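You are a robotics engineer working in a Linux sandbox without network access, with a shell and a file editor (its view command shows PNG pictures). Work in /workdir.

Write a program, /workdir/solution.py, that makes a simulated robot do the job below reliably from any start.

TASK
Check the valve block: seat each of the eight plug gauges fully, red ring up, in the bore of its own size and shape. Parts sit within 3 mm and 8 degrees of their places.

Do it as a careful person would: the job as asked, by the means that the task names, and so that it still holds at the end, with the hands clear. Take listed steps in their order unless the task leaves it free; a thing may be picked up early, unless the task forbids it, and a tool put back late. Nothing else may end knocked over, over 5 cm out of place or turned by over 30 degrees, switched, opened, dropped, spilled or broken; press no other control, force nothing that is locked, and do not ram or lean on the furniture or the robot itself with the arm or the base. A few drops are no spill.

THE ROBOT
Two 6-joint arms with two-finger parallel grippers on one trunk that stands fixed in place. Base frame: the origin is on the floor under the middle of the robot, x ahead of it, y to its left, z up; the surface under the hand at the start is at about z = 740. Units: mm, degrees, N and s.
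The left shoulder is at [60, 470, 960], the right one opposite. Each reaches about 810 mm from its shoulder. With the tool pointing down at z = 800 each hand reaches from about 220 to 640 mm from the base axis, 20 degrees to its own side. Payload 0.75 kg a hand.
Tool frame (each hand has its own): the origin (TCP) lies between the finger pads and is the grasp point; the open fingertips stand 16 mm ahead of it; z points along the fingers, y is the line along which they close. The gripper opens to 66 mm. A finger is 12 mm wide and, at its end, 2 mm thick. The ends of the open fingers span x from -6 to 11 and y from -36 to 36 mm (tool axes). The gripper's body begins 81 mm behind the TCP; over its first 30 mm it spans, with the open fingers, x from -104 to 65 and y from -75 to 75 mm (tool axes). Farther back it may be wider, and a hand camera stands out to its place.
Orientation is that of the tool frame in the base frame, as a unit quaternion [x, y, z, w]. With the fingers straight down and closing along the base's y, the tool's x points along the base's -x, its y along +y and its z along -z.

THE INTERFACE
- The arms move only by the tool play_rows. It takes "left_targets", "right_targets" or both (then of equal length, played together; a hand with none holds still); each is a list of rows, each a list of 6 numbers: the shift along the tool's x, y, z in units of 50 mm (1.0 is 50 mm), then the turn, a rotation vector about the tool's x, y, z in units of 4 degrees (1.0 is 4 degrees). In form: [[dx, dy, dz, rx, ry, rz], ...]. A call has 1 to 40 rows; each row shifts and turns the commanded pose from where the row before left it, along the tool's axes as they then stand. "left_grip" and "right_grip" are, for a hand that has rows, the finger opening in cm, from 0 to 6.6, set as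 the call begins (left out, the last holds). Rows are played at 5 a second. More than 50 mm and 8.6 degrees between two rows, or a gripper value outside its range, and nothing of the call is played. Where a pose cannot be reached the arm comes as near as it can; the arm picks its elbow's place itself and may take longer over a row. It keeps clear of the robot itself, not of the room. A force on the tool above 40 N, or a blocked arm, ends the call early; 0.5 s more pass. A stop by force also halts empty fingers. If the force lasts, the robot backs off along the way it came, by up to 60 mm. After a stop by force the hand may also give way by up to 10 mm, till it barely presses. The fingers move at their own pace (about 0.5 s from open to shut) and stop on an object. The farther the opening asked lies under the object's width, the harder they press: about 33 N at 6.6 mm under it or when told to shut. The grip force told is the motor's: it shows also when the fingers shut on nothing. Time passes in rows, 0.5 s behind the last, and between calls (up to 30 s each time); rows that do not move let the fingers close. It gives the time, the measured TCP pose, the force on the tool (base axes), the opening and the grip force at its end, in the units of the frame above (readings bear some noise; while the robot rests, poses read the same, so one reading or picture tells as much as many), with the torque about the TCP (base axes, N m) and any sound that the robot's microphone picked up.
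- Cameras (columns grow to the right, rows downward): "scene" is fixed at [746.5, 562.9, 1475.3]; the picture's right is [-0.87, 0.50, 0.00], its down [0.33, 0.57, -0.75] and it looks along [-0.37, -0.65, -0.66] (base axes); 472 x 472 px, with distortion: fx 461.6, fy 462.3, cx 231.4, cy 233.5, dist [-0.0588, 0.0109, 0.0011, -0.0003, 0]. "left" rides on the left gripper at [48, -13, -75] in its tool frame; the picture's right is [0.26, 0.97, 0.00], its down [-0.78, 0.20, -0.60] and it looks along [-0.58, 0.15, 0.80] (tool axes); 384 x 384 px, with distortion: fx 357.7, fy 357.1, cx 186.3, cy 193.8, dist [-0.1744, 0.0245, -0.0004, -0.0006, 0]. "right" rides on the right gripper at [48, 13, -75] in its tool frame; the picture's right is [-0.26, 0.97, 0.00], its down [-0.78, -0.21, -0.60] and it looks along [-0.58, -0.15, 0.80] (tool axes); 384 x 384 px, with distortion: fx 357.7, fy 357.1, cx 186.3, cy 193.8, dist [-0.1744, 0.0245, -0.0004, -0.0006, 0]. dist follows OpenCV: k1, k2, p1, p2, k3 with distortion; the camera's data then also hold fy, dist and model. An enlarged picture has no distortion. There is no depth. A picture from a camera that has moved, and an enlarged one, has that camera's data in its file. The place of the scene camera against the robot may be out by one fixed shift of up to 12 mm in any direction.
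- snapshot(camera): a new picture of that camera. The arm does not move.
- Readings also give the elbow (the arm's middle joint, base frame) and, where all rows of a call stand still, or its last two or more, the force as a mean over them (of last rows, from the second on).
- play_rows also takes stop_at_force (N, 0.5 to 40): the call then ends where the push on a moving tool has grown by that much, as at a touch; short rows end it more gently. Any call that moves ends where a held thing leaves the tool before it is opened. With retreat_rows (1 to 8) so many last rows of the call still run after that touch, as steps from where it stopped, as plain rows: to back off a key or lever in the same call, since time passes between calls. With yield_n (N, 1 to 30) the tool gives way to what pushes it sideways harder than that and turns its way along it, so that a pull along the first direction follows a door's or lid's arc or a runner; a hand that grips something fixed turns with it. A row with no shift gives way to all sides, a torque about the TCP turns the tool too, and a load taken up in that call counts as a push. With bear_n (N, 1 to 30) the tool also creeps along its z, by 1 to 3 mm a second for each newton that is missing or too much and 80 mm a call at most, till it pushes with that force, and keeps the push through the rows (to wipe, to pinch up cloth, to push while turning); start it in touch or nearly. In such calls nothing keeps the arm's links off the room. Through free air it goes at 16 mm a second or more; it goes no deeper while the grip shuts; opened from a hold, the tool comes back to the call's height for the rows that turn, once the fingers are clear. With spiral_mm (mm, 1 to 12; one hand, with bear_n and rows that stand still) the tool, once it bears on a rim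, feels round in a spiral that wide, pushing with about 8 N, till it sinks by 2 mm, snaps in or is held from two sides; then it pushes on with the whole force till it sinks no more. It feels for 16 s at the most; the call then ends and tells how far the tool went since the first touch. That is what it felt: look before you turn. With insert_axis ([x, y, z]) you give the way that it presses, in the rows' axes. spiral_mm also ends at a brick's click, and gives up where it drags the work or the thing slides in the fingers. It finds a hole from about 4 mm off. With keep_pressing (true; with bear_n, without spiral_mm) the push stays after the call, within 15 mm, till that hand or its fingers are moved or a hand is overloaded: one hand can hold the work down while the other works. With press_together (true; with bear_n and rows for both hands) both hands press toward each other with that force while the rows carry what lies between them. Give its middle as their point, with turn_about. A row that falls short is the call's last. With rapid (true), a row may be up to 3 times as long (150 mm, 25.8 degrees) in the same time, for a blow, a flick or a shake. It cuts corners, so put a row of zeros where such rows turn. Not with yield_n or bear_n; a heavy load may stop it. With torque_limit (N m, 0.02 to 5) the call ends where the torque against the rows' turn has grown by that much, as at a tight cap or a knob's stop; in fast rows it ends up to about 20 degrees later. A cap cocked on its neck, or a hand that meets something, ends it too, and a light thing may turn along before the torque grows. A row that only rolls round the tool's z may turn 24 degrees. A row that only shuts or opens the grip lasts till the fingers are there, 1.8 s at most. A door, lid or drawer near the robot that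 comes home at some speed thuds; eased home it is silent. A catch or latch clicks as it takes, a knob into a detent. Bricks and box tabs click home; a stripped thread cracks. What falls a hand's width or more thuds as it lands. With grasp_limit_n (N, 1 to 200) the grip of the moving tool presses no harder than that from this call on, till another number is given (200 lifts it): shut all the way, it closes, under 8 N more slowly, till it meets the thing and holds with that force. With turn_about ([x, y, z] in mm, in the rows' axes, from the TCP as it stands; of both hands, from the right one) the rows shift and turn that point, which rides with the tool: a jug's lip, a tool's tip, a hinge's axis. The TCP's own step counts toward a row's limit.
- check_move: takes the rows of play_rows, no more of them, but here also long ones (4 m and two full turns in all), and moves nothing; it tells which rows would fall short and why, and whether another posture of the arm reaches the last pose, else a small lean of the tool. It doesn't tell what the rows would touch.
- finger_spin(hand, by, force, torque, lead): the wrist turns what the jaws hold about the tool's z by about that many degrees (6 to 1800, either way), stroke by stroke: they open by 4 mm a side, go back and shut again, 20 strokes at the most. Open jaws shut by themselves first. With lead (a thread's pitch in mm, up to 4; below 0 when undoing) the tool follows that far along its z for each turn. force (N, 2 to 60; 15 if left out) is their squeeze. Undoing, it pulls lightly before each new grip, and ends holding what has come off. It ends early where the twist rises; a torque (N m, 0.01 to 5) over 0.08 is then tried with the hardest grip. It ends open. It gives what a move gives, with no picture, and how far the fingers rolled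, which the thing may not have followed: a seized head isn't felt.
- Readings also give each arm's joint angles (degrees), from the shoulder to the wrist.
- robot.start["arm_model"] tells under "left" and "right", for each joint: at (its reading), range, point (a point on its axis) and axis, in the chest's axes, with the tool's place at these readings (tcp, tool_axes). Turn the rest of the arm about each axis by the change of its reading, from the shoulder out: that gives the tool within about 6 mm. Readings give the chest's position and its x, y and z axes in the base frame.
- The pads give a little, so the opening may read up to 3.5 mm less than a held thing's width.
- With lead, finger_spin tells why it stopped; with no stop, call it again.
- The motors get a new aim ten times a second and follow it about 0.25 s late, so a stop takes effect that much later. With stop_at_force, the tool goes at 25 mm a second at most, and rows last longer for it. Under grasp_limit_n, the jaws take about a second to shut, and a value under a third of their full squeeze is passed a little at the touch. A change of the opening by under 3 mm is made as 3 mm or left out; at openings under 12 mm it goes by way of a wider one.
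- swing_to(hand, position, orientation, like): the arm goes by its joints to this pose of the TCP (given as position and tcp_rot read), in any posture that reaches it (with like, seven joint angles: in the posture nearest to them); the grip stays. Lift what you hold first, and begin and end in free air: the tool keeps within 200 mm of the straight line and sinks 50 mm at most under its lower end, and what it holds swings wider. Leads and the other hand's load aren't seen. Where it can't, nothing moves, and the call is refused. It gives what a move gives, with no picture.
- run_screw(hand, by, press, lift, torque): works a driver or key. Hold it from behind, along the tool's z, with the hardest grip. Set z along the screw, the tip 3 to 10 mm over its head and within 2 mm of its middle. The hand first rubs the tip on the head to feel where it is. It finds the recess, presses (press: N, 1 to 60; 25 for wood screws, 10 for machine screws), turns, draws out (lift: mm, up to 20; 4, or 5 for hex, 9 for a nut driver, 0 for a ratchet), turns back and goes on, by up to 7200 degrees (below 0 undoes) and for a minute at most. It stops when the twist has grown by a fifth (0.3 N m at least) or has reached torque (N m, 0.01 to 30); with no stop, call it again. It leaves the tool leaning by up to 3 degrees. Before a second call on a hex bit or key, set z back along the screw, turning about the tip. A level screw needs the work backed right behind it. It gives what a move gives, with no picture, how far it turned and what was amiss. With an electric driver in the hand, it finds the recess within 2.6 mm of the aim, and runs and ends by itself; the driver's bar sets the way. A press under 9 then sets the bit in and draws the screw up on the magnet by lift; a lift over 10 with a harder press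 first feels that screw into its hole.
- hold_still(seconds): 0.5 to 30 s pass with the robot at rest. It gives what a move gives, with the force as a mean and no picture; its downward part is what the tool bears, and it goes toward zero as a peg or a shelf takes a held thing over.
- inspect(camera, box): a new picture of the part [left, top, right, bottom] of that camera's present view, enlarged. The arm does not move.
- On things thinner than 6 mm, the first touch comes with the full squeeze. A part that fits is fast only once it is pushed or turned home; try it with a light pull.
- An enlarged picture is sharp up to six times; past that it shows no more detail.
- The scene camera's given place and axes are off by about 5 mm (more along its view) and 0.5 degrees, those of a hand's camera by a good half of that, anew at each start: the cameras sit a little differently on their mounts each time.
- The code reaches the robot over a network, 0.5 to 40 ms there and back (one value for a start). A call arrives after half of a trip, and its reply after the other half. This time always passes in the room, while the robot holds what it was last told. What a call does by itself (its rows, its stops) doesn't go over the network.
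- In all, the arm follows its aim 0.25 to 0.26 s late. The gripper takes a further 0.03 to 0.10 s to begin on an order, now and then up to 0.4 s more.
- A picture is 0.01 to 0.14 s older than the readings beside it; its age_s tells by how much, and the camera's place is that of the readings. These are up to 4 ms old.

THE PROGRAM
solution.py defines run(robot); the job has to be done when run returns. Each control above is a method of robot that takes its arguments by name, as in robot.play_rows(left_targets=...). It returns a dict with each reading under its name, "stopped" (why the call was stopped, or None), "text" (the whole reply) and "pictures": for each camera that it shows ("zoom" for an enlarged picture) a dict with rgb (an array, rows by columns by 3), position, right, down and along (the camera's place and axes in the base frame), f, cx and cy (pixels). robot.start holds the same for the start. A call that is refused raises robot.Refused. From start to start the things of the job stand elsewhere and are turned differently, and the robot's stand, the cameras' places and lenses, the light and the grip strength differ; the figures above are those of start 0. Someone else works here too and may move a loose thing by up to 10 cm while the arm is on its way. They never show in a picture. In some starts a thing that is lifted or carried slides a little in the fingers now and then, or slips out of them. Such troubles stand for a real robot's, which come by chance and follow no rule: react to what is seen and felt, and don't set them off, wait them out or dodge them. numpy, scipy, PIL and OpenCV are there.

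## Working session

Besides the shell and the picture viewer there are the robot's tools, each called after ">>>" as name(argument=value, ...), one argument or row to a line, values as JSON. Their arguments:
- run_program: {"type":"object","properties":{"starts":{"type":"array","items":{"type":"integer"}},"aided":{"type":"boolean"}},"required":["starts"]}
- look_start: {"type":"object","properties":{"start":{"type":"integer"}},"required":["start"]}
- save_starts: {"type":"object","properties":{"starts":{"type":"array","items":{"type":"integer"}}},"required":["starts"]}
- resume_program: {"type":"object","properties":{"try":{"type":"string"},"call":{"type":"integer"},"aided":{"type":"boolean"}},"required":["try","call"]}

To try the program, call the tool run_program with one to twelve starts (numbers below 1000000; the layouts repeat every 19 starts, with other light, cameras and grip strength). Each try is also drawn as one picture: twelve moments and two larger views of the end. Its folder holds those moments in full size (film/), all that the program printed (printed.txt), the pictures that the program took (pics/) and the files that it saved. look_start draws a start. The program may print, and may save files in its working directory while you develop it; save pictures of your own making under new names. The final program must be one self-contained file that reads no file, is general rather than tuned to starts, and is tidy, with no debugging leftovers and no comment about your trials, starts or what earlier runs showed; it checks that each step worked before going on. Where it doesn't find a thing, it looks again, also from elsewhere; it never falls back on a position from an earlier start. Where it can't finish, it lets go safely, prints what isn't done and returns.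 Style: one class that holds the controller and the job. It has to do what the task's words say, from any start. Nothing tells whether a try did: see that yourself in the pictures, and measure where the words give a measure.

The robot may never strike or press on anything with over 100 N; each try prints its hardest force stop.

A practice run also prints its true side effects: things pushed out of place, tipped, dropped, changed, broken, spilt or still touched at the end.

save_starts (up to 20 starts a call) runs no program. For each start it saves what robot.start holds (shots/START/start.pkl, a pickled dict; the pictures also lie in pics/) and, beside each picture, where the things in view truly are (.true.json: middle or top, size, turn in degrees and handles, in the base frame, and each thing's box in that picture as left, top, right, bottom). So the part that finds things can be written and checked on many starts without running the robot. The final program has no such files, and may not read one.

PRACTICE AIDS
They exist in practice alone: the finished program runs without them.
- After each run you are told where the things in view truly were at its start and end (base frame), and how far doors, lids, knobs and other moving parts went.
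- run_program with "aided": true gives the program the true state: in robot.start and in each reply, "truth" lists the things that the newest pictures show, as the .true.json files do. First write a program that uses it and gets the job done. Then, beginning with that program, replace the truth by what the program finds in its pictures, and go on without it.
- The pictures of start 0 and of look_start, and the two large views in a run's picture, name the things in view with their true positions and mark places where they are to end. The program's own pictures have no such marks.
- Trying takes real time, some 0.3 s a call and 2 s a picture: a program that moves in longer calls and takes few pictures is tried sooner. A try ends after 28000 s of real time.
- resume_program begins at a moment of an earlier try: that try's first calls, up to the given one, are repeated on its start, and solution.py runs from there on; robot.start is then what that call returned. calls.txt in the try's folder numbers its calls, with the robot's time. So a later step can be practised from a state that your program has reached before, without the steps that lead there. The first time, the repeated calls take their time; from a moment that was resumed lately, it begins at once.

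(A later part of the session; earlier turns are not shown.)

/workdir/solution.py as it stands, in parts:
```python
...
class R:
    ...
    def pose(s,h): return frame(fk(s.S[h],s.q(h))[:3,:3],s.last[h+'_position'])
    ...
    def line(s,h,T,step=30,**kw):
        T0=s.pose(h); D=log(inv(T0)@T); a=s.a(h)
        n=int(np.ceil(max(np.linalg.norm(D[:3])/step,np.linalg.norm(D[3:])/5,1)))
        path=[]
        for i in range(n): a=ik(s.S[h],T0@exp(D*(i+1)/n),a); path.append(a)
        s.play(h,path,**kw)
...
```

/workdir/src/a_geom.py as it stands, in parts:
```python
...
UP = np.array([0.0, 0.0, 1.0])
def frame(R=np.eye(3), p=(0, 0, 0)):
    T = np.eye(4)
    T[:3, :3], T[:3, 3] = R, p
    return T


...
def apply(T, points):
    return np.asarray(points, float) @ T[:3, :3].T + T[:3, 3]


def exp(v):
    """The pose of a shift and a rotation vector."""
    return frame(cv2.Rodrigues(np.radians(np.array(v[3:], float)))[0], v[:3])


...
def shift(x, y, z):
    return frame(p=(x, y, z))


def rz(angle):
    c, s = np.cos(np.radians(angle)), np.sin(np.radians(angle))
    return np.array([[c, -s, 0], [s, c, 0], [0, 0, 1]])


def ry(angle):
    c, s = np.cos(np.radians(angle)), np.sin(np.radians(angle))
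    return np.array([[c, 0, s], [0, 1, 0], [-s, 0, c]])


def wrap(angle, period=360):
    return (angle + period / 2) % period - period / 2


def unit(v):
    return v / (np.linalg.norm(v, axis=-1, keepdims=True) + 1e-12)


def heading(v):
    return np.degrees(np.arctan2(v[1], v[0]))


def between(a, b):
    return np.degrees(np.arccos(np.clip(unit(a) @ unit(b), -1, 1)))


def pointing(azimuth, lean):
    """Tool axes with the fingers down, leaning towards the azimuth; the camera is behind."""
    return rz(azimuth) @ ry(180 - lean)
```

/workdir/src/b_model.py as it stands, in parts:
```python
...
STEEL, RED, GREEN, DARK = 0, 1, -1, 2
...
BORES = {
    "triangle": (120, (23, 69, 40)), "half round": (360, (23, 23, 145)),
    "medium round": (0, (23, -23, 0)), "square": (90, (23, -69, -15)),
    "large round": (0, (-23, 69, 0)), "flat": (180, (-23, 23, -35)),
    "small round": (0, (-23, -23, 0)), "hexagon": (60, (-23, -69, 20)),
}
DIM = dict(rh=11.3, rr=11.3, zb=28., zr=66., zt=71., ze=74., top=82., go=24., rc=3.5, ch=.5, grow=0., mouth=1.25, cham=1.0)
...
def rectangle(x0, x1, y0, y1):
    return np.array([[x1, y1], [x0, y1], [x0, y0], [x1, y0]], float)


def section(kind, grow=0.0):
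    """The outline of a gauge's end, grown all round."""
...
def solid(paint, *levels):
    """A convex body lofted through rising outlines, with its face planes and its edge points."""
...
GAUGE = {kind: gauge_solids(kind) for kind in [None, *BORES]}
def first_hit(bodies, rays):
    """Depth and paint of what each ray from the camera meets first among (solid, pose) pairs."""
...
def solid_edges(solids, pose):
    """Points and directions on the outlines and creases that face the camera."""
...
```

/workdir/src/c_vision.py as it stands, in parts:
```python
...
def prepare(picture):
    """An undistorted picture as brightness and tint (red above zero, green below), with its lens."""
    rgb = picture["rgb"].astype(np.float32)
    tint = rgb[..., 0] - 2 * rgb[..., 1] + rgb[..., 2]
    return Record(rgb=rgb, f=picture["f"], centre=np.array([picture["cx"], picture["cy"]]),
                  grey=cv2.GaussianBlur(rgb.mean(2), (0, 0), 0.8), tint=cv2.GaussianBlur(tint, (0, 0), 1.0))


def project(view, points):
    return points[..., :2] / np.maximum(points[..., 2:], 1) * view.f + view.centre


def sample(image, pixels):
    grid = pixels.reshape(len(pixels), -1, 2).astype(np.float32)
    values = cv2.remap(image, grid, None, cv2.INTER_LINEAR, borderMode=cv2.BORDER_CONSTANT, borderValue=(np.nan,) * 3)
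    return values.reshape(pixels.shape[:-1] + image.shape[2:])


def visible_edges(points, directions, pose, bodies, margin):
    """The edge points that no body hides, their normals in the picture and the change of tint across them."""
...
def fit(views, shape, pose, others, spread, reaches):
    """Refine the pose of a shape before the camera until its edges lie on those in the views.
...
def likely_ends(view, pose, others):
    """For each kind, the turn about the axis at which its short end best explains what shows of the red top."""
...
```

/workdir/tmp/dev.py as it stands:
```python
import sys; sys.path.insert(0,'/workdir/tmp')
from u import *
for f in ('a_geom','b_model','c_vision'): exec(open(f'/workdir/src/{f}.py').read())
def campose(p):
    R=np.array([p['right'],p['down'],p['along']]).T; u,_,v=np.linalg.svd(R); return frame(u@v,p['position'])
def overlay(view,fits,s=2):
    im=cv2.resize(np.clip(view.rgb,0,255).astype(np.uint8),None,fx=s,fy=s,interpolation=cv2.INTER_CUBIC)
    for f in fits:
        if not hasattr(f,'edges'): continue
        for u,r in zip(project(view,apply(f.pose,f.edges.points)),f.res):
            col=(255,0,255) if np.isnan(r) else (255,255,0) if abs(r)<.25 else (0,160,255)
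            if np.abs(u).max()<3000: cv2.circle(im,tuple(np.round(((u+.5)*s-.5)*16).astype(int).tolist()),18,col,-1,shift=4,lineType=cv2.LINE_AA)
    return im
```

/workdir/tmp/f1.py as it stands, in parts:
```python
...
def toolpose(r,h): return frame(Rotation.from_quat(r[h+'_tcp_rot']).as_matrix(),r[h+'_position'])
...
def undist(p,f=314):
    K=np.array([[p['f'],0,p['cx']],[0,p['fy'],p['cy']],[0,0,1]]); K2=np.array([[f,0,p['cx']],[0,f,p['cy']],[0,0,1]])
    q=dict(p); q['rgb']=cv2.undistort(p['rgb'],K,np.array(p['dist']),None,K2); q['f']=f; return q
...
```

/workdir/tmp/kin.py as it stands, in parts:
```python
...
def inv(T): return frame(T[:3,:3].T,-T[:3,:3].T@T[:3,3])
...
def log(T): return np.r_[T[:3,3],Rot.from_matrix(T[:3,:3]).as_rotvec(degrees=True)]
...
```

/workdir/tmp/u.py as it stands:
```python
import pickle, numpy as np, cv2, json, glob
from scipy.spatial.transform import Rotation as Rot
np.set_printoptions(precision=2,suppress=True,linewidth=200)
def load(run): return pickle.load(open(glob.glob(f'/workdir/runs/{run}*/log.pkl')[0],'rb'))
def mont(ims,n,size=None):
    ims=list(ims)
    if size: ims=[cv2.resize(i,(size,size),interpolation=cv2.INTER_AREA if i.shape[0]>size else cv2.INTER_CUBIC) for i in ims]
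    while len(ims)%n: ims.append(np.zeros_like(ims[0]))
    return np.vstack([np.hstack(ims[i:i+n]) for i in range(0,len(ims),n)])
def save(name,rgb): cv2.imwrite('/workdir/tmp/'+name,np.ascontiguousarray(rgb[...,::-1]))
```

View /workdir/tmp/z.png

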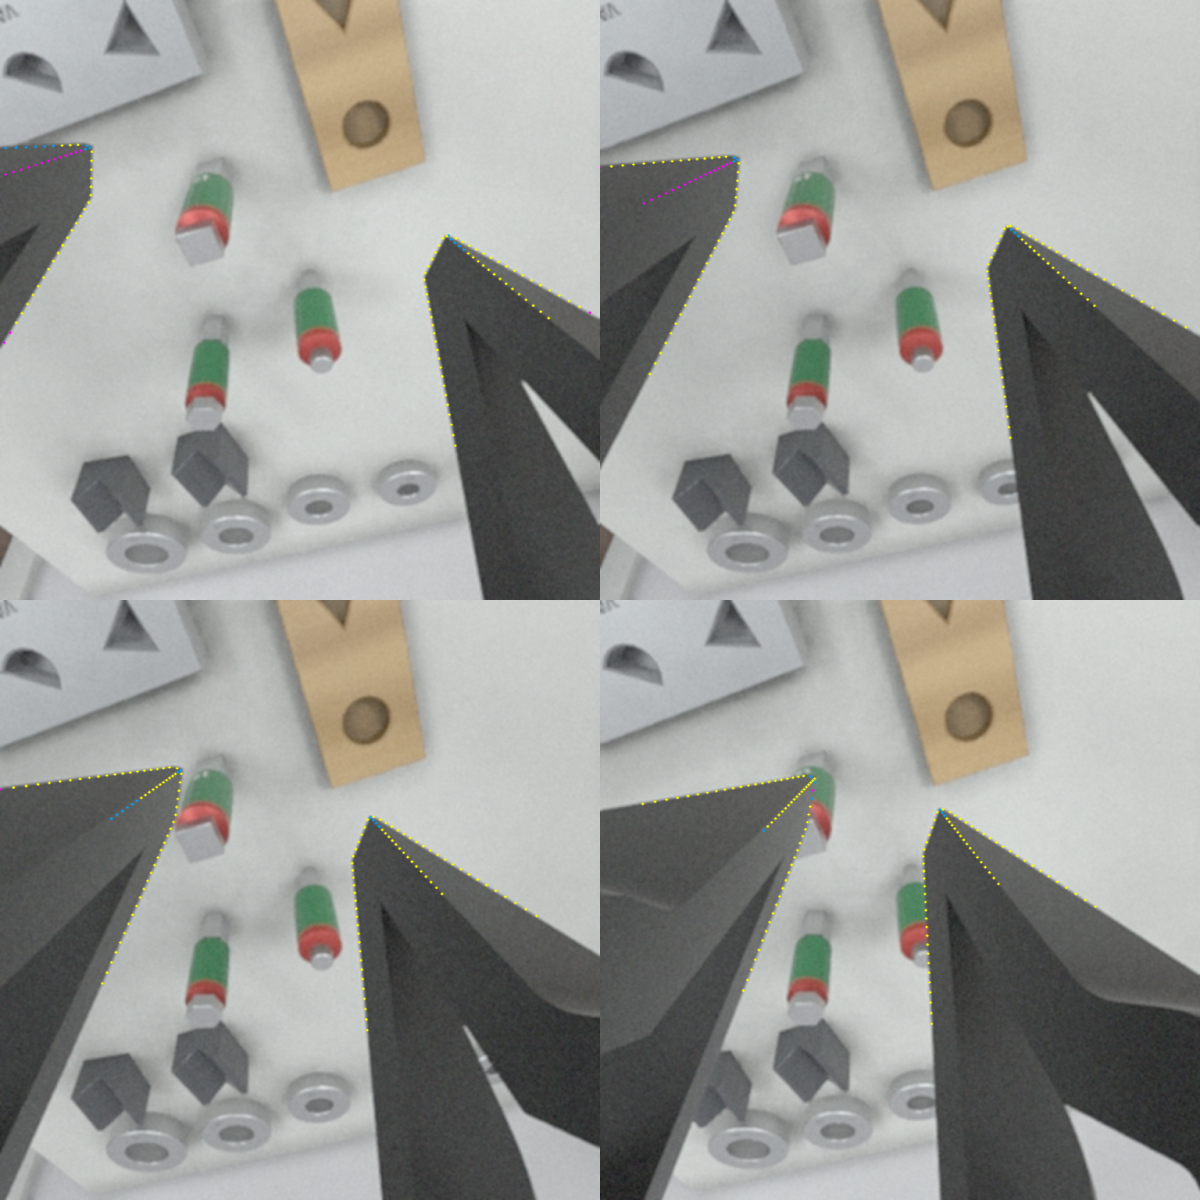

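```bash
cd /workdir/src; cat >> b_model.py <<'EOF'
TIP_X = 0.0


def finger_solids(gap, length=70, paint=DARK):
    """The two wedge-shaped fingers in the tool's frame, from their tips back."""
    def cut(side, back):
        inner, outer = gap / 2 + 0.087 * back, gap / 2 + 1.9 + min(0.45 * back, 15 + 0.15 * back)
        return rectangle(TIP_X - 5 - 0.33 * back, TIP_X + 5 + 0.2 * back, *sorted([side * inner, side * outer])), 16 - back
    return [solid(paint, *[cut(side, back) for back in sorted({length, min(length, 50), 0}, reverse=True)]) for side in (1, -1)]


EOF
cat >> c_vision.py <<'EOF'
def find_fingers(view, pose, gap):
    """The tool's pose before its own camera, from the dark outline of the fingers."""
    fingers = finger_solids(gap, 35, STEEL)
    points, directions = solid_edges(fingers, pose)
    keep = points[:, 2] > -17
    edges = visible_edges(points[keep], directions[keep], pose, [(body, pose) for body in fingers], 1)
    across = np.c_[edges.normal, np.zeros(len(edges.seen))]
    ahead, behind = (np.isfinite(first_hit([(body, pose) for body in fingers], edges.seen + s * across)[0]) for s in (0.5, -0.5))
    outline = ahead != behind
    outward = (across * np.where(behind, 1.3, -1.3)[:, None])[outline]
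    shifts = np.mgrid[-12:13:1.5, -12:13:1.5, -15:16:3].reshape(3, -1).T
    seen, light = edges.seen[outline] + shifts[:, None], np.log(view.grey + 8)
    contrast = sample(light, project(view, seen + outward)) - sample(light, project(view, seen - outward))
    start = shift(*shifts[np.clip(np.nan_to_num(contrast), -0.4, 0.4).sum(1).argmax()]) @ pose
    rim = edges.points[outline]
    way = directions[[np.abs(points - point).sum(1).argmin() for point in rim]]
    return fit([view], (rim, way), start, [], [5, 5, 5, 0.2, 0.2, 0.2], (2.5, 1.5, 1, 0.7))


EOF
cd ../tmp; cat > f4.py <<'EOF'
from f1 import *
D=[]
for n in range(19):
    st=pickle.load(open(f'../shots/{n}/start.pkl','rb'))
    for h in('left','right'):
        p=st['pictures'][h]; X=inv(campose(p))@toolpose(st,h); v=prepare(undist(p,357))
        f=find_fingers(v,X,st[h+'_finger_gap']); D.append(np.r_[log(inv(X)@f.pose),f.share])
D=np.array(D); print(np.c_[D[::2],D[1::2]]); print(D[::2].mean(0),D[1::2].mean(0),D.std(0))
EOF
python3 f4.py
```

```text
[[ 5.84  1.17  3.29 -0.08  0.03  0.17  0.94  5.23  2.23 -0.2  -0.    0.05  0.08  0.9 ]
 [ 1.03  0.7   1.53 -0.    0.06 -0.02  0.95  9.67  1.15 -3.16  0.12  0.06 -0.18  0.93]
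 [ 2.73  3.85 -1.04  0.03  0.03 -0.09  0.97  5.81 -3.39  2.08  0.07  0.06  0.04  0.92]
 [ 5.    0.63 -4.67 -0.03  0.04  0.1   0.93  5.83 -2.9   0.58  0.04  0.05  0.02  0.91]
 [-0.75  0.12  1.73 -0.13  0.02  0.11  0.94  7.55  0.87 -3.87  0.09  0.03 -0.18  0.92]
 [ 4.52  2.17  0.58  0.07  0.03 -0.13  0.96  2.79 -0.45  1.62  0.06  0.02 -0.05  0.96]
 [ 4.21 -1.27  4.01 -0.01  0.06  0.01  0.96  3.92  0.52  3.3   0.08  0.06 -0.07  0.95]
 [ 3.18 -1.17 -1.86 -0.02  0.03 -0.04  0.94  3.14 -0.64 -1.59  0.05  0.08  0.    0.92]
 [ 4.64 -0.09 -3.68 -0.08  0.02 -0.01  0.93  2.9  -3.8   4.35  0.08  0.08 -0.    0.92]
 [-1.85  2.4   3.33 -0.08  0.01  0.06  0.96  3.5  -1.22  1.46 -0.11  0.02  0.18  0.97]
 [ 3.67 -4.86  3.88 -0.11  0.06  0.22  0.95  1.03 -1.76  9.09  0.1   0.05 -0.12  0.96]
 [ 9.13 -0.39 -3.21  0.06  0.02 -0.13  0.96  4.29 -0.72 -1.33  0.02  0.05  0.11  0.94]
 [ 1.   -1.49 -0.16 -0.11 -0.    0.13  0.96  2.84 -1.5  -0.18 -0.05  0.05  0.14  0.93]
 [ 2.27 -2.26 -1.46 -0.06  0.05  0.11  0.94 -2.41  0.14  3.91  0.06  0.03 -0.04  0.95]
 [ 3.92 -3.5  -4.88 -0.16  0.05  0.24  0.84  0.83  0.29 -4.64  0.12  0.04 -0.12  0.93]
 [ 6.23 -5.59 -7.81 -0.13  0.05  0.24  0.89  3.54 -0.37 -2.77  0.09  0.06 -0.06  0.94]
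 [ 5.81  0.27  0.61 -0.14  0.04  0.17  0.93  0.56  1.74  0.33  0.12  0.02 -0.17  0.93]
 [ 4.82  0.25 -3.48 -0.04  0.    0.01  0.96  1.15  0.67  3.49  0.04  0.06  0.03  0.95]
 [ 1.21 -1.62 -2.14  0.03  0.02 -0.06  0.88  4.46 -0.19  1.37  0.12  0.02 -0.11  0.96]]
[ 3.5  -0.56 -0.81 -0.05  0.03  0.06  0.94] [ 3.51 -0.49  0.73  0.06  0.05 -0.03  0.94] [2.6  1.99 3.33 0.08 0.02 0.12 0.03]
```

```bash
cd /workdir/src; sed -i 's/^TIP_X = 0.0/TIP_X = 3.5/' b_model.py
cat >> b_model.py <<'EOF'
def block_solids():
    """The block about the middle of its top, and the chamfered mouths of its bores; they hide nothing."""
    parts = [solid(STEEL, (rectangle(-46, 46, -92, 92), -26), (rectangle(-46, 46, -92, 92), -0.8),
                   (rectangle(-45.2, 45.2, -91.2, 91.2), 0))]
    for kind, (_, (x, y, turn)) in BORES.items():
        wall, mouth = (section(kind, grow) @ rz(turn)[:2, :2].T + [x, y] for grow in (DIM['mouth'] - DIM['cham'], DIM['mouth']))
        bore = solid(STEEL, (wall, -5), (wall, -DIM['cham']), (mouth, 0))
        bore.faces[bore.faces[..., 2] < 0.99] *= -1
        parts.append(bore)
    for part, keep in zip(parts, [np.s_[::3]] + [part.points[:, 2] > -1.1 for part in parts[1:]]):
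        part.points, part.directions, part.faces, part.radius = part.points[keep], part.directions[keep], part.faces[:, keep], 0
    return parts


BLOCK = block_solids()
TABLE, BLOCK_TOP = 740.0, 766.0


EOF
cat >> c_vision.py <<'EOF'
def colours(view):
    """Per pixel: 1 where it is the red of a gauge, -1 where it is its green, else 0."""
    r, g, b = cv2.split(cv2.GaussianBlur(view.rgb, (0, 0), 1.0))
    return ((r > 1.55 * g + 4) & (r > 1.55 * b + 4)).astype(np.float32) - ((g > 1.25 * r + 3) & (g > 1.12 * b + 3))


def painted(view, bodies, step):
    """The colours that the bodies would show on a grid of pixels, and where a finger is in front."""
    columns, rows = np.meshgrid(*[np.arange(0, len(view.grey), step)] * 2)
    rays = np.c_[(np.c_[columns.ravel(), rows.ravel()] - view.centre) / view.f, np.ones(rows.size)]
    paint = first_hit(bodies, rays)[1].reshape(rows.shape)
    return np.where(paint == DARK, 0, paint).astype(np.float32), paint == DARK


def match_colours(view, pose, others, reach):
    """Shift a gauge across the view, by up to reach, to where its colours agree best with the picture."""
    depth = apply(pose, [0, 0, 55])[2]
    step = max(1, int(view.f / depth))
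    model = painted(view, [(body, pose) for body in GAUGE[None]], step)[0]
    seen, known = colours(view)[::step, ::step], painted(view, others, step)
    free = ~known[1] & (known[0] == 0)
    if not model.any():
        return pose
    span = int(reach * view.f / depth / step) + 1
    score = sum(cv2.matchTemplate(np.pad(np.where(free, (seen == paint) - 0.3, 0).astype(np.float32), span),
                                  (model == paint).astype(np.float32), cv2.TM_CCORR) for paint in (RED, GREEN))
    row, column = np.array(np.unravel_index(score.argmax(), score.shape)) - span
    return shift(column * step * depth / view.f, row * step * depth / view.f, 0) @ pose


def match_block(view, pose, reach, turns, heights):
    """Slide and turn the block in its plane to where its bores lie on dark holes."""
    points = np.vstack([part.points[part.points[:, 2] == 0] for part in BLOCK[1:]])
    inward = np.vstack([unit(part.faces[0][part.points[:, 2] == 0, :2]) for part in BLOCK[1:]])
    half, pitch = int(reach / 1.5) + 64, 1.5
    grid = np.stack(np.meshgrid(*[np.arange(-half, half + 1) * pitch] * 2, [0.0]), -1)[:, :, 0]
    best = (-np.inf, pose)
    for height in heights:
        flat = sample(np.log(view.grey + 10), project(view, apply(pose, grid + height * UP)))
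        slopes = np.nan_to_num([cv2.Sobel(cv2.GaussianBlur(flat, (0, 0), 0.9), cv2.CV_32F, *way) / 8 for way in ((1, 0), (0, 1))])
        slopes /= np.hypot(*slopes) + 0.02
        for turn in turns:
            spots = np.round(points[:, :2] @ rz(turn)[:2, :2].T / pitch).astype(int) + 64
            score = 0
            for slope, part in zip(slopes, (inward @ rz(turn)[:2, :2].T).T):
                template = np.zeros((129, 129), np.float32)
                np.add.at(template, (spots[:, 1], spots[:, 0]), -part)
                score = score + cv2.matchTemplate(slope, template, cv2.TM_CCORR)
            if score.max() > best[0]:
                row, column = np.array(np.unravel_index(score.argmax(), score.shape)) - half + 64
                best = (score.max(), pose @ frame(rz(turn), [column * pitch, row * pitch, height]))
    return best[1]


EOF
cat > d_arm.py <<'EOF'
# ---------------------------------------------------------------- arms

JOINTS = [0, 1, 3, 4, 5, 6]
# How far each motor's aim has to lead before the joint gives up its friction.
PLAY = np.array([0.15, 0.6, 0.42, 0.18, 0.2, 0.33])


def forward(arm, q):
    """The tool's pose at these joint angles."""
    forearm = rz(q[0]) @ ry(q[1] + q[2])
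    R = forearm @ rz(q[3]) @ ry(q[4]) @ rz(q[5])
    return frame(R, arm.shoulder + arm.links @ [(rz(q[0]) @ ry(q[1] + arm.crook))[:, 2], forearm[:, 2], R[:, 2]])


def inverse(arm, poses, roll=0.0):
    """Joint angles for tool poses, with the forearm's roll nearest to roll, and the wrist's distance from the shoulder."""
    upper, lower, hand = arm.links
    wrist = poses[..., :3, 3] - hand * poses[..., :3, 2] - arm.shoulder
    stretch = np.linalg.norm(wrist, axis=-1)
    turn, fall = np.arctan2(wrist[..., 1], wrist[..., 0]), np.arccos(wrist[..., 2] / stretch)
    lift, drop = (np.arccos(np.clip((a * a + stretch ** 2 - b * b) / (2 * a * stretch), -1, 1))
                  for a, b in ((upper, lower), (lower, upper)))
    forearm = Rotation.from_euler("ZY", np.stack([turn, fall + drop], -1).reshape(-1, 2)).as_matrix()
    M = (forearm.transpose(0, 2, 1) @ poses[..., :3, :3].reshape(-1, 3, 3)).reshape(poses.shape[:-2] + (3, 3))
    q = np.degrees(np.stack([turn, fall - lift, lift + drop, np.arctan2(M[..., 1, 2], M[..., 0, 2]),
                             np.arccos(np.clip(M[..., 2, 2], -1, 1)), np.arctan2(M[..., 2, 1], -M[..., 2, 0])], -1))
    q += [0, -arm.crook, arm.crook, 0, 0, 0]
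    flipped = wrap(q * [1, 1, 1, 1, -1, 1] + [0, 0, 0, 180, 0, 180])
    return np.where(np.abs(wrap(q[..., 3:4] - roll)) > 90, flipped, q), stretch


def new_arm(name, start):
    """An arm's geometry from the robot's own model, with what is yet to be learnt about its errors."""
    model = start["arm_model"][name]
    chest = frame(np.array(start["chest axes"]).T, start["chest position"])
    joints = np.array([model["point"][1], model["point"][3], model["point"][5], model["tcp"]])
    side = 1 if name == "right" else -1
    return Record(name=name, side=side, signs=np.array([side, 1, 1, side, 1, side]), shoulder=apply(chest, joints[0]),
                  links=np.linalg.norm(np.diff(joints, axis=0), axis=1),
                  crook=between(joints[1] - joints[0], UP) - model["at"][1],
                  errors=np.zeros(9), doubt=np.diag([1.5, 1.5, 1.5, 2, 2, 2.5, 10, 10, 4]) ** 2.0,
                  lead=np.zeros(6), q=None, looked_from=None, eye=None, grip=None)


def true_pose(arm, q, errors):
    """The tool's pose in the map, given the errors of the six joints' readings and of the arm's stand."""
    return shift(*errors[6:]) @ forward(arm, q + errors[:6])


def joints_for(arm, pose, roll=0.0):
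    """The readings at which the tool truly has this pose."""
    return inverse(arm, shift(*-arm.errors[6:]) @ pose, roll)[0] - arm.errors[:6]


def lens_pose(picture):
    left, _, right = np.linalg.svd(np.array([picture["right"], picture["down"], picture["along"]]).T)
    return frame(left @ right, picture["position"])


EOF
cat > e_ctl.py <<'EOF'
class Setback(Exception):
    pass


class GaugeJob:
    def __init__(self, robot):
        self.robot, self.reading = robot, robot.start
        self.arms = [new_arm(name, robot.start) for name in ("left", "right")]
        self.scene = lens_pose(robot.start["pictures"]["scene"])
        self.block, self.gauges = None, {}
        self.take_reading(robot.start)
        for arm in self.arms:
            arm.eye = inv(forward(arm, arm.q)) @ lens_pose(robot.start["pictures"][arm.name])

    # ------------------------------------------------------------ moving

    def take_reading(self, reply):
        """Keep each arm's joint angles, sharpened by the finer reading of its position."""
        self.reading = reply
        for arm in self.arms:
            q = np.array(reply[arm.name + "_joint angles"])[JOINTS] * arm.signs
            place = forward(arm, q)[:3, 3]
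            levers = np.array([forward(arm, q + 0.01 * step)[:3, 3] - place for step in np.eye(6)]).T / 0.01
            miss = np.array(reply[arm.name + "_position"]) - place
            arm.q = q + levers.T @ np.linalg.solve(levers @ levers.T + np.eye(3), miss)
            arm.gap = reply[arm.name + "_finger_gap"]

    def tool(self, arm):
        return true_pose(arm, arm.q, arm.errors)

    def play(self, arm, path, gap=None, **options):
        """Lead the arm through joint readings, each aim ahead by the joint's play; tells why it stopped early."""
        aims, last = [forward(arm, arm.q + arm.lead)], arm.q
        for q in path:
            arm.lead = np.where(np.abs(q - last) > 0.02, np.sign(q - last) * PLAY, arm.lead)
            aims.append(forward(arm, q + arm.lead))
            last = q
        rows = [(log(inv(a) @ b) / [50, 50, 50, 4, 4, 4]).tolist() for a, b in zip(aims, aims[1:])] + [[0.0] * 6]
        if gap is not None:
            options[arm.name + "_grip"] = gap / 10
        for first in range(0, len(rows), 40):
            self.take_reading(self.robot.play_rows(**{arm.name + "_targets": rows[first:first + 40]}, **options))
            if self.reading["stopped"]:
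                return self.reading["stopped"]

    def swing(self, arm, pose, gap=None):
        """Go to a pose by the joints."""
        goal = joints_for(arm, pose)
        way = np.linalg.norm(pose[:3, 3] - self.tool(arm)[:3, 3])
        steps = int(max(way / 28, np.abs(goal - arm.q).max() / 4)) + 1
        return self.play(arm, np.linspace(arm.q, goal, steps + 1)[1:], gap)

    def glide(self, arm, pose, step=20, gap=None, **options):
        """Go to a pose in a straight line."""
        start, path = self.tool(arm), [arm.q]
        way = log(inv(start) @ pose)
        steps = int(max(np.linalg.norm(way[:3]) / step, np.linalg.norm(way[3:]) / 4)) + 1
        for part in np.arange(1, steps + 1) / steps:
            path.append(joints_for(arm, start @ exp(way * part), path[-1][3]))
        return self.play(arm, path[1:], gap, **options)

    def settle(self, arm, pose, point, within, tries=6):
        """Correct the tool until a point that rides with it is where the pose puts it."""
        for _ in range(tries):
            miss = apply(pose, point) - apply(self.tool(arm), point)
            turn = np.linalg.norm(log(inv(self.tool(arm)) @ pose)[3:])
            self.note('settle', miss, round(turn, 2))
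            if np.hypot(*miss[:2]) < within and abs(miss[2]) < 1.5 and turn < 0.8:
                return True
            self.glide(arm, pose)
        return False

    def set_gap(self, arm, gap, rows=4, **options):
        return self.play(arm, [arm.q] * rows, gap, **options)

    # ------------------------------------------------------------ looking

    def picture(self, camera, points=None):
        """An undistorted picture: the whole view, or enlarged round points given in the camera's frame."""
        lens = self.robot.start["pictures"][camera]
        size = len(lens["rgb"])
        corner, side = np.zeros(2), size
        if points is not None:
            flat = points[:, :2] / np.maximum(points[:, 2:], 10)
            square = np.minimum((flat ** 2).sum(1, keepdims=True), 1.0)
            flat = flat * (1 + lens["dist"][0] * square + lens["dist"][1] * square ** 2)
            pixels = np.clip(flat * lens["f"] + [lens["cx"], lens["cy"]], 0, size)
            side = int(np.clip(np.ptp(pixels, axis=0).max(), size / 6, size))
            corner = np.clip((pixels.min(0) + pixels.max(0) - side) / 2, 0, size - side)
        left, top = (int(value) for value in corner)
        return prepare(self.robot.inspect(camera=camera, box=[left, top, left + side, top + side])["pictures"]["zoom"])

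    def camera(self, arm):
        return self.scene if arm is None else self.tool(arm) @ arm.eye

    def bodies(self, arm, without=None):
        """The known things that can hide others from a camera, posed before it."""
        world = inv(self.camera(arm))
        found = [(body, world @ gauge.pose) for gauge in self.gauges.values()
                 if gauge is not without and gauge.pose is not None for body in GAUGE[gauge.kind]]
        if arm is not None:
            found += [(body, inv(arm.eye)) for body in finger_solids(arm.gap)]
            if arm.grip is not None and arm.held is not without:
                found += [(body, inv(arm.eye) @ arm.grip) for body in GAUGE[arm.held.kind]]
        return found

    def expected_error(self, arm, pose):
        """How a thing's pose before the camera changes with the arm's errors, which drift as the arm moves."""
        if arm.looked_from is not None:
            moved = np.linalg.norm(arm.q - arm.looked_from)
            arm.doubt = arm.doubt + np.diag([0.02 + 0.004 * moved] * 6 + [0.15 + 0.01 * moved] * 3) ** 2
        arm.looked_from = arm.q
        back = inv(pose) @ self.tool(arm)
        return np.array([log(back @ inv(true_pose(arm, arm.q, arm.errors + 0.01 * step)) @ pose) for step in np.eye(9)]).T / 0.01

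    def learn(self, arm, pose, result, freedom):
        """Share what a fit of a level thing shows between the arm's errors and the thing's place and turn."""
        for _ in range(1):
            change = np.c_[self.expected_error(arm, pose), np.eye(6)[:, [0, 1, 5]]]
        doubt = np.zeros((12, 12))
        doubt[:9, :9], doubt[9:, 9:] = arm.doubt, np.diag(np.square(freedom))
        noise = 2 * np.linalg.inv(result.information + 1e-3 * np.eye(6)) + np.diag([0.05, 0.05, 0.1, 0.2, 0.2, 0.1]) ** 2
        gain = doubt @ change.T @ np.linalg.inv(change @ doubt @ change.T + noise)
        before, step = arm.errors, np.zeros(12)
        for k in range(3):
            arm.errors = before + step[:9]
            placed = pose @ frame(rz(step[11]), [step[9], step[10], 0])
            miss = log(inv(placed) @ self.camera(arm) @ result.pose)
            if k == 0: first = miss
            step = gain @ (miss + change @ step)
        self.note('learn', first, '->', miss, 'sd', np.sqrt(np.diag(noise)), 'share %.2f' % result.share, 'E', arm.errors)
        arm.errors, arm.doubt = before + step[:9], (doubt - gain @ change @ doubt)[:9, :9]
        return pose @ frame(rz(step[11]), [step[9], step[10], 0])

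    def note(self, *a):
        print(*a)

EOF
cat > ../tmp/exp1.py <<'EOF'
import pickle
np.set_printoptions(precision=1,suppress=True,linewidth=220)
def box(x,y,z0,z1): return np.array([[a,b,c] for a in(-x,x) for b in(-y,y) for c in(z0,z1)],float)
def tiles(): return [np.array([[a*.57,b*.57,1],[0,0,1]])*100 for a in(-1,1) for b in(-1,1)]
class Exp(GaugeJob):
    LOG=[]
    def keep(s,tag,arm,views,*fits):
        s.LOG.append((tag,arm.name if arm else None,arm.q.copy() if arm else None,arm.gap if arm else 0,arm.eye if arm else None,[dict(rgb=v.rgb.astype(np.uint8),f=v.f,cx=v.centre[0],cy=v.centre[1]) for v in views],[vars(f) for f in fits]))
    def truth(s,kind):
        for t in s.robot.inspect(camera='scene',box=[0,0,472,472]).get('truth',[]):
            if t['name'].startswith(kind+' plug'): return t['centre'],t['yaw'],t['tilt']
    def look_block(s,arm,first=False,focus=None):
        wide=s.picture(arm.name); T=inv(s.camera(arm))@s.block; oth=s.bodies(arm)
        if first:
            T=match_block(wide,T,40,(-6,-3,0,3,6),(-14,0,14)); T=fit([wide],BLOCK,T,oth,[20,20,20,4,4,4],(5,4,3,2)).pose
        views=[wide]+[s.picture(arm.name,t) for t in tiles()]
        if focus is not None: views.append(s.picture(arm.name,apply(inv(s.camera(arm))@focus,box(16,16,0,15))))
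        if arm.grip is not None:
            g=fit(views,GAUGE[arm.held.kind],inv(arm.eye)@arm.grip,s.bodies(arm,arm.held),[3,3,3,3,3,5],(2,1,.6,.5))
            s.note('held',log(inv(arm.grip)@arm.eye@g.pose),'share %.2f'%g.share,'sd',np.sqrt(np.diag(np.linalg.inv(g.information+1e-3*np.eye(6)))))
            arm.grip=arm.eye@g.pose; oth=s.bodies(arm)
        f=fit(views,BLOCK,T,oth,[5,5,5,2,2,2],(3,2,1.2,.7,.5,.4))
        s.keep('block',arm,views,f,*([g] if arm.grip is not None else []))
        s.block=s.learn(arm,s.block,f,[.2,.2,.05])
    def look_gauge(s,arm,g,reach):
        T=inv(s.camera(arm))@g.pose; v=s.picture(arm.name,apply(T,box(12+reach,12+reach,0,82))); oth=s.bodies(arm,g)
        T=match_colours(v,T,oth,reach); f=fit([v],GAUGE[None],T,oth,[5,5,5,1.5,1.5,.01],(3,2,1))
        ends=likely_ends(v,f.pose,oth); s.note(g.kind,sorted([(round(a,2),k) for k,(a,b) in ends.items()])[::-1][:2])
        f=fit([v],GAUGE[g.kind],f.pose@frame(rz(ends[g.kind][1])),oth,[5,5,5,1.5,1.5,10],(2,1,.6,.5)); s.keep('gauge',arm,[v],f)
        W=s.camera(arm)@f.pose; g.pose=frame(rz(heading(W[:3,0])),g.pose[:3,3]); g.pose=s.learn(arm,g.pose,f,[5,5,20])
    def pick(s,arm,g,lean,h,dA=0):
        A=heading(g.pose[:3,3]-arm.shoulder)+dA
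        T=lambda: frame(pointing(A,lean),g.pose[:3,3]+h*UP)@shift(-TIP_X,0,0)
        s.swing(arm,shift(0,0,60)@T()@shift(0,0,-40),gap=44); s.look_gauge(arm,g,15)
        s.glide(arm,shift(0,0,15)@T()@shift(0,0,-25)); s.look_gauge(arm,g,6)
        s.glide(arm,T(),8); s.settle(arm,T(),[0,0,0],.8)
        s.set_gap(arm,0,6); print('grip',arm.gap,s.reading[arm.name+'_gripper_force'],'moved',log(inv(T())@s.tool(arm)))
        arm.grip=inv(s.tool(arm))@g.pose; arm.held=g; g.pose=None
        s.glide(arm,shift(0,0,105)@s.tool(arm))
        T=inv(arm.eye)@arm.grip; v=s.picture(arm.name,apply(T,box(14,14,0,82)))
        f=fit([v],GAUGE[g.kind],T,s.bodies(arm,g),[3,3,3,3,3,5],(3,2,1,.6,.5)); s.keep('held',arm,[v],f)
        print('held',log(inv(T)@f.pose),'share %.2f'%f.share,arm.gap,s.truth(g.kind)); arm.grip=arm.eye@f.pose
    def insert(s,arm,off=(0,0,0,0,0,0)):
        g=arm.held; per,(x,y,a)=BORES[g.kind]
        bore=lambda: s.block@frame(rz(a),[x,y,0])
        A=heading(bore()[:3,3]-arm.shoulder); yaw=heading((bore()@inv(arm.grip))[:3,1])-90
        k=wrap(A-yaw) if per==0 else per*np.round(wrap(A-yaw)/per)
        T=lambda z: bore()@exp(off)@frame(rz(k),[0,0,z])@inv(arm.grip)
        s.swing(arm,T(80)); s.glide(arm,T(25)); s.look_block(arm); s.glide(arm,T(8),6); s.look_block(arm,focus=bore())
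        s.glide(arm,T(4),3); s.settle(arm,T(4),arm.grip[:3,3],.5); s.look_block(arm,focus=bore())
        tip=lambda: log(frame(rz(-k))@inv(bore())@s.tool(arm)@arm.grip)
        for z in (-4,-12,-20,-28):
            st=s.glide(arm,T(z),2); print('z',z,'tip',tip(),'F',s.reading[arm.name+'_force'],st,s.truth(g.kind))
        s.look_block(arm,focus=bore()); print('tip',tip())
        g.pose=s.tool(arm)@arm.grip; arm.grip=None
        s.set_gap(arm,31); s.glide(arm,shift(0,0,100)@s.tool(arm),8); print('end',s.truth(g.kind))
def run(robot):
    j=Exp(robot); arm=j.arms[0]; off={'square':45,'triangle':-30,'hexagon':30,'half round':90}
    for t in robot.start['truth']:
        if t['name']=='valve block': j.block=shift(*t['centre'][:2],766)
        if 'plug' in t['name']:
            k=t['name'][:-11]; j.gauges[k]=Record(kind=k,pose=frame(rz(t['yaw']+off.get(k,0)),[*t['centre'][:2],740]))
    try:
        j.swing(j.arms[1],frame(pointing(10,0),(330,-400,1000)))
        A=heading(j.block[:3,3]-arm.shoulder)
        j.swing(arm,frame(pointing(A,0),j.block[:3,3]+[0,0,180]-rz(A)[:,0]*70),gap=66)
        v=j.picture(arm.name); f=find_fingers(v,inv(arm.eye),arm.gap); print('fingers',log(arm.eye@f.pose),f.share); arm.eye=inv(f.pose)
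        j.look_block(arm,True)
        for kind,lean,h in (('square',15,62),('medium round',15,72),('triangle',0,68)):
            j.pick(arm,j.gauges[kind],lean,h); j.insert(arm)
    finally: pickle.dump(j.LOG,open('log.pkl','wb'))
EOF
cat a_geom.py b_model.py c_vision.py d_arm.py e_ctl.py ../tmp/exp1.py > ../solution.py
```

```text
(no output)
```

>>> run_program(
  starts=[15],
  aided=true,
)

```text
start 15: the program ran to its end; ended at 119 s after 174 calls; force stops 0; side effects: none; picture: runs/012_start15/film.png
truly, at the start (base frame, mm): square plug gauge middle [545.0, 162.0, 781.0], turned -93.0 degrees; small round plug gauge middle [625.0, 190.0, 781.0], turned 82.0 degrees; triangle plug gauge middle [325.0, 2.0, 781.0], turned -72.0 degrees; large round plug gauge middle [350.0, 141.0, 781.0], turned -178.0 degrees; medium round plug gauge middle [347.0, 58.0, 781.0], turned -31.0 degrees; flat plug gauge middle [291.0, -67.0, 781.0], turned -121.0 degrees; hexagon plug gauge middle [640.0, 120.0, 781.0], turned 100.0 degrees; half round plug gauge middle [500.0, -122.0, 781.0], turned -66.0 degrees; gauge holder middle [458.0, 243.0, 748.0], turned -90.0 degrees; gauge holder middle [458.0, -67.0, 748.0], turned -90.0 degrees; brown mailer right inner wall middle [390.0, 470.0, 741.0], turned to 0.0 degrees (shut 90.0, open 0.0); valve block middle [448.0, 88.0, 753.0], turned -90.0 degrees; brown mailer right wall top middle [390.0, 497.0, 741.0], turned to 0.0 degrees (shut 90.0, open 0.0); gauge block case middle [553.0, 428.0, 752.0], turned -4.0 degrees; brown mailer right outer wall middle [390.0, 525.0, 741.0], turned to -0.0 degrees (shut 90.0, open 0.0); brown mailer right front ear middle [314.0, 531.0, 741.0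], turned to -0.0 degrees (shut 90.0, open 0.0)
truly, at the end (base frame, mm): square plug gauge middle [471.0, 19.0, 789.0], turned -150.0 degrees; small round plug gauge middle [625.0, 190.0, 781.0], turned 82.0 degrees; triangle plug gauge middle [471.0, 157.0, 789.0], turned -50.0 degrees; large round plug gauge middle [350.0, 141.0, 781.0], turned -178.0 degrees; medium round plug gauge middle [471.0, 65.0, 789.0], turned -19.0 degrees; flat plug gauge middle [291.0, -67.0, 781.0], turned -121.0 degrees; hexagon plug gauge middle [640.0, 120.0, 781.0], turned 100.0 degrees; half round plug gauge middle [500.0, -122.0, 781.0], turned -66.0 degrees; valve block middle [448.0, 88.0, 753.0], turned -90.0 degrees; gauge holder middle [458.0, 243.0, 748.0], turned -90.0 degrees; gauge holder middle [458.0, -67.0, 748.0], turned -90.0 degrees; gauge block case middle [553.0, 428.0, 752.0], turned -4.0 degrees; vee block middle [758.0, 68.0, 757.0], turned -86.0 degrees; brown mailer right inner wall middle [390.0, 470.0, 741.0], turned to 0.0 degrees (shut 90.0, open 0.0); vee block middle [763.0, -22.0, 757.0], turned -97.0 degrees; brown mailer right wall top middle [390.0, 497.0, 741.0], turned to 0.0 degrees (shut 90.0, open 0.0)
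truly, parts that move: brown mailer right inner wall turns from 90 (shut) to 0 (open) degrees: 0 at the start, 0 to 0 on the way, 0 at the end; brown mailer right wall top turns from 90 (shut) to 0 (open) degrees: 0 at the start, 0 to 0 on the way, 0 at the end; brown mailer right outer wall turns from 90 (shut) to 0 (open) degrees: -0 at the start, -0 to -0 on the way, -0 at the end; brown mailer right front ear turns from 90 (shut) to 0 (open) degrees: -0 at the start, -0 to -0 on the way, -0 at the end; brown mailer right back ear turns from 90 (shut) to 0 (open) degrees: 0 at the start, 0 to 0 on the way, 0 at the end
[-2.   1.1  0.2  1.   1.9 -0.1] share 0.69 sd [ 0.2  0.2  0.2  0.1  0.2 11.1]
learn [ 0.2 -0.5 -0.4  0.   0.2 -0.2] -> [ 0.2 -0.1 -0.2 -0.   0.2 -0.1] sd [0.4 0.2 1.  0.6 1.  0.4] share 0.86 E [-0.3  0.3  0.2  2.3  0.8  3.3  2.1 -4.9  2.1]
tip [  0.8  -0.3 -17.4   0.7   1.2   0.1]
end ([471.0, 65.0, 789.0], -19.0, 0)
triangle [(np.float64(0.88), 'triangle'), (np.float64(0.65), 'small round')]
learn [ 0.7  0.9  2.5 -0.2 -0.2 -0. ] -> [-0.  -0.1  0.3 -0.1 -0.  -0.1] sd [0.2 0.2 0.8 0.3 0.3 0.6] share 0.70 E [-0.5  0.4  0.4  2.5  0.6  3.1  2.7 -4.1  1.9]
triangle [(np.float64(0.83), 'triangle'), (np.float64(0.7), 'small round')]
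learn [-0.1 -0.4  0.6  0.1 -0.2  0. ] -> [ 0.   0.   0.2  0.1 -0.1 -0. ] sd [0.2 0.2 0.6 0.3 0.3 0.6] share 0.76 E [-0.5  0.5  0.4  2.5  0.6  3.1  2.7 -4.2  1.9]
settle [-0.5  0.4  0.2] 0.24
grip 22.2 25.0 moved [-0.4  0.2  0.4  0.1  0.1 -0.2]
held [ 0.3  0.5 -0.3  0.3 -0.5 -0.1] share 0.74 22.2 ([324.0, 5.0, 879.0], -72.0, 1)
held [-0.  -0.2  0.1 -0.1  0.   0.1] share 0.80 sd [0.1 0.2 0.3 0.2 0.1 0.4]
learn [-1.6  1.5  0.  -3.3 -3.5 -0.1] -> [-0.2  0.1  0.9 -3.4 -3.6 -0.1] sd [0.2 0.1 0.7 0.9 1.2 0.2] share 0.50 E [-0.8  0.5  0.2  2.5  0.6  2.8  5.  -3.1  2.7]
held [-0.3  0.1 -0.1  0.1  0.3 -0.1] share 0.73 sd [0.1 0.2 0.3 0.2 0.1 0.4]
learn [ 0.  -0.3 -1.6  0.4  0.3 -0. ] -> [ 0.1 -0.1 -0.5  0.3  0.3  0. ] sd [0.2 0.1 0.6 0.9 0.9 0.3] share 0.79 E [-0.7  0.3  0.5  2.5  0.5  2.9  5.  -3.6  3.3]
settle [0.8 0.5 0.2] 0.26
settle [ 2.7 -0.8  3.3] 0.46
settle [-0.3 -0.3 -1.3] 0.2
held [ 0.1 -0.1  0.  -0.1 -0.   0.1] share 0.74 sd [0.1 0.2 0.3 0.2 0.1 0.4]
learn [ 0.2 -0.  -0.5  0.3  0.1  0. ] -> [ 0.  -0.  -0.3  0.3  0.1  0. ] sd [0.2 0.1 0.6 1.1 1.  0.3] share 0.81 E [-0.7  0.3  0.5  2.5  0.4  2.9  5.  -3.7  3.6]
z -4 tip [-0.3 -0.2 -3.9 -0.   0.  -0.3] F [-5.1, 3.5, 2.1] None ([471.0, 157.0, 803.0], -50.0, 0)
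z -12 tip [ -0.3   0.5 -11.3   0.    0.1   0.2] F [-3.1, 1.0, 1.2] None ([471.0, 157.0, 795.0], -50.0, 0)
z -20 tip [  0.3   0.5 -17.5   0.2  -0.2   0.2] F [2.6, -3.4, 6.6] None ([471.0, 157.0, 789.0], -50.0, 0)
z -28 tip [  2.5   2.1 -17.9   0.5  -0.8  -0.2] F [-8.8, 5.8, 14.9] None ([472.0, 156.0, 789.0], -50.0, 3)
held [-2.3 -2.4  0.5 -2.3  2.2  0.4] share 0.75 sd [0.2 0.2 0.3 0.2 0.2 0.4]
learn [-0.3 -0.2 -0.4  0.2  0.2  0. ] -> [ 0.  -0.  -0.2  0.2  0.2  0. ] sd [0.3 0.2 1.  1.5 1.6 0.3] share 0.80 E [-0.7  0.3  0.6  2.5  0.4  2.9  5.1 -3.8  3.6]
tip [  0.1   0.  -17.3  -1.7   1.4   0.1]
end ([471.0, 157.0, 789.0], -50.0, 0)
```

```bash
cd /workdir/tmp; head -48 ../runs/012_start15/printed.txt | cut -c1-200; cat > show.py <<'EOF'
from dev import *
def views(e): return [prepare(v) for v in e[5]]
def ov(e,k=0,s=2):
    v=views(e)[k]; v.rgb=255*(v.rgb/255)**.8; return overlay(v,[Record(**f) for f in e[6]],s)
if __name__=='__main__':
    L=load(sys.argv[1]); ims=[]
    if len(sys.argv)==2: print([(i,e[0],len(e[5])) for i,e in enumerate(L)])
    for a in sys.argv[2:]:
        i,k=(a+':0').split(':')[:2]; ims.append(ov(L[int(i)],int(k)))
    if ims: save('z.png',mont(ims,3 if len(ims)>4 else 2,560 if len(ims)>4 else 700))
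EOF
python3 show.py 012_start15;  python3 show.py 012_start15 3 6 6:5 13 13:5 18
```

```text
fingers [ 2.7 -5.6 -7.8 -0.1  0.   0.2] 0.9061955331699137
learn [-1.7 -5.2  3.1 -2.5  0.7  4.1] -> [-0. -0. -0. -0. -0.  0.] sd [0.1 0.1 0.3 0.3 0.3 0.1] share 0.53 E [-0.8  0.3  0.   2.3  0.9  2.9  4.2 -2.1  0.5]
square [(np.float64(0.12), 'half round'), (np.float64(-0.21), 'small round')]
learn [-10.6   3.9 -12.5   0.   -0.3   0. ] -> [  3.8  -3.2 -10.5  -0.2  -0.4  -1.6] sd [26.9 29.7  6.5 20.8 19.6  7.7] share 0.47 E [-1.  -0.1  0.2  2.3  0.9  2.6  7.5 -1.2 -0.2]
square [(np.float64(0.94), 'square'), (np.float64(0.84), 'half round')]
learn [  8.2 -14.4   2.8  -1.6  -0.4  -0. ] -> [ 0.1 -0.4  0.7 -0.9 -0.3 -0.1] sd [0.2 0.3 0.6 0.4 0.3 0.8] share 0.76 E [-0.7 -0.   0.6  2.3  1.1  2.9  6.6 -5.2  1.3]
settle [2.9 2.5 0.6] 0.33
settle [-2.6 -0.9 -0.6] 0.43
settle [ 2.2 -3.1  3.2] 1.0
settle [-2.   1.1 -1.1] 0.49
settle [ 1.8 -0.6  1.6] 0.49
settle [0.  0.  0.3] 0.16
grip 22.2 24.9 moved [-2.7  0.2 -2.2 -0.  -0.3  0. ]
held [ 0.4 -1.   1.3  0.2  0.3  0.2] share 0.79 22.2 ([543.0, 164.0, 884.0], -92.0, 1)
held [-0.   0.2  0.1  0.  -0.  -0.2] share 0.82 sd [0.1 0.1 0.2 0.1 0.1 0.5]
learn [ 0.3 -0.9  0.3  0.2  0.1  0.1] -> [-0.  -0.1  0.3  0.3  0.1  0. ] sd [1.  0.5 5.  3.3 1.2 0.6] share 0.70 E [-0.7  0.   0.5  2.3  1.2  3.   6.2 -4.5  1.4]
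held [ 0.  0. -0.  0. -0. -0.] share 0.83 sd [0.1 0.1 0.2 0.1 0.1 0.5]
learn [ 0.   0.1  1.7  0.5  0.6 -0.2] -> [ 0.2  0.1  0.9  0.5  0.5 -0.2] sd [0.6 0.2 1.9 1.3 0.7 0.4] share 0.80 E [-0.6  0.2  0.4  2.4  1.1  3.   5.6 -4.4  1.4]
settle [ 0.1 -0.5  0.9] 0.28
settle [-1.5  1.4 -3.2] 0.35
settle [ 0.2 -0.8  4.8] 0.26
settle [ 1.3 -3.  -1.6] 0.98
settle [1.3 3.3 1. ] 0.68
settle [-0.6  0.8 -1.4] 0.19
held [ 0.2 -0.3  0.  -0.3 -0.3  0.2] share 0.83 sd [0.1 0.1 0.2 0.1 0.1 0.5]
learn [0.7 1.2 3.3 1.  0.4 0.2] -> [0.  0.4 2.2 1.  0.3 0.1] sd [0.6 0.2 1.6 1.1 0.7 0.4] share 0.73 E [-0.7  0.4  0.2  2.4  1.1  3.1  4.7 -4.4  1.2]
z -4 tip [-0.2  0.9 -1.7  0.3  0.1  0.1] F [-13.1, 12.1, 0.1] None ([471.0, 21.0, 806.0], -150.0, 1)
z -12 tip [ -0.1  -1.1 -11.5  -0.2   0.1  -0.2] F [0.3, -1.1, 2.4] None ([471.0, 19.0, 796.0], -150.0, 0)
z -20 tip [ -0.2  -0.7 -18.9  -0.1   0.2  -0.2] F [-4.4, 2.1, 4.5] None ([471.0, 19.0, 789.0], -150.0, 0)
z -28 tip [  1.1  -2.4 -19.3  -0.6  -0.4   0. ] F [3.9, -2.5, 13.7] None ([471.0, 19.0, 789.0], -150.0, 1)
held [-0.8  0.1  0.4  0.4  1.   0.3] share 0.68 sd [0.1 0.2 0.2 0.2 0.1 0.6]
learn [-0.3 -1.1 -0.4  0.7  0.5 -0.1] -> [ 0.1 -0.2  0.1  0.5  0.3 -0.1] sd [0.5 0.2 1.1 0.8 0.6 0.4] share 0.89 E [-0.5  0.4  0.2  2.3  0.8  3.2  3.6 -3.9  2.6]
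tip [  0.6  -1.3 -18.2  -0.4   0.5   0.4]
end ([471.0, 19.0, 789.0], -150.0, 0)
medium round [(np.float64(0.65), 'flat'), (np.float64(0.49), 'half round')]
learn [-6.4  0.9 -9.1  0.   0.2 -0. ] -> [ 3.  -1.1 -5.5 -0.2 -0.3  0.1] sd [27.8 14.5 14.9 10.5 19.7 44.7] share 0.18 E [-0.5  0.5 -0.5  2.3  0.8  3.2  2.9 -3.4  3.2]
medium round [(np.float64(0.96), 'medium round'), (np.float64(0.86), 'square')]
learn [ 8.2 -2.3  5.  -0.4 -0.6 -0. ] -> [-0.  -0.   0.1 -0.1  0.   0.2] sd [0.3 0.2 0.5 0.2 0.3 8.3] share 0.81 E [-0.5  0.7 -0.1  2.4  0.9  3.3  2.8 -4.2  2.3]
settle [ 0.9  1.  -0.2] 0.3
settle [-0.2  1.1 -0. ] 0.54
settle [ 1.8 -0.2  1.6] 0.29
settle [ 0.3 -1.8  0.4] 0.46
settle [-1.9  1.4 -2.4] 0.27
settle [ 0.3 -0.7  2.1] 0.37
grip 22.6 25.2 moved [ 1.   0.  -0.3 -0.1  0.4  0.1]
held [-0.  -0.4 -0.6 -0.4  0.4 -0.7] share 0.86 22.6 ([345.0, 60.0, 883.0], -31.0, 1)
held [-0.  -0.   0.1 -0.  -0.  -1.5] share 0.84 sd [0.2 0.1 0.2 0.1 0.2 7.7]
learn [-0.2  0.8 -0.8  1.2 -0.2  0.4] -> [-0.6 -0.1  1.1  1.  -0.3  0.4] sd [1.1 0.4 3.2 1.8 1.3 0.8] share 0.66 E [-0.5  0.4  0.   2.3  0.9  3.3  2.6 -4.5  1.6]
[(0, 'block', 5), (1, 'gauge', 1), (2, 'gauge', 1), (3, 'held', 1), (4, 'block', 5), (5, 'block', 6), (6, 'block', 6), (7, 'block', 6), (8, 'gauge', 1), (9, 'gauge', 1), (10, 'held', 1), (11, 'block', 5), (12, 'block', 6), (13, 'block', 6), (14, 'block', 6), (15, 'gauge', 1), (16, 'gauge', 1), (17, 'held', 1), (18, 'block', 5), (19, 'block', 6), (20, 'block', 6), (21, 'block', 6)]
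```

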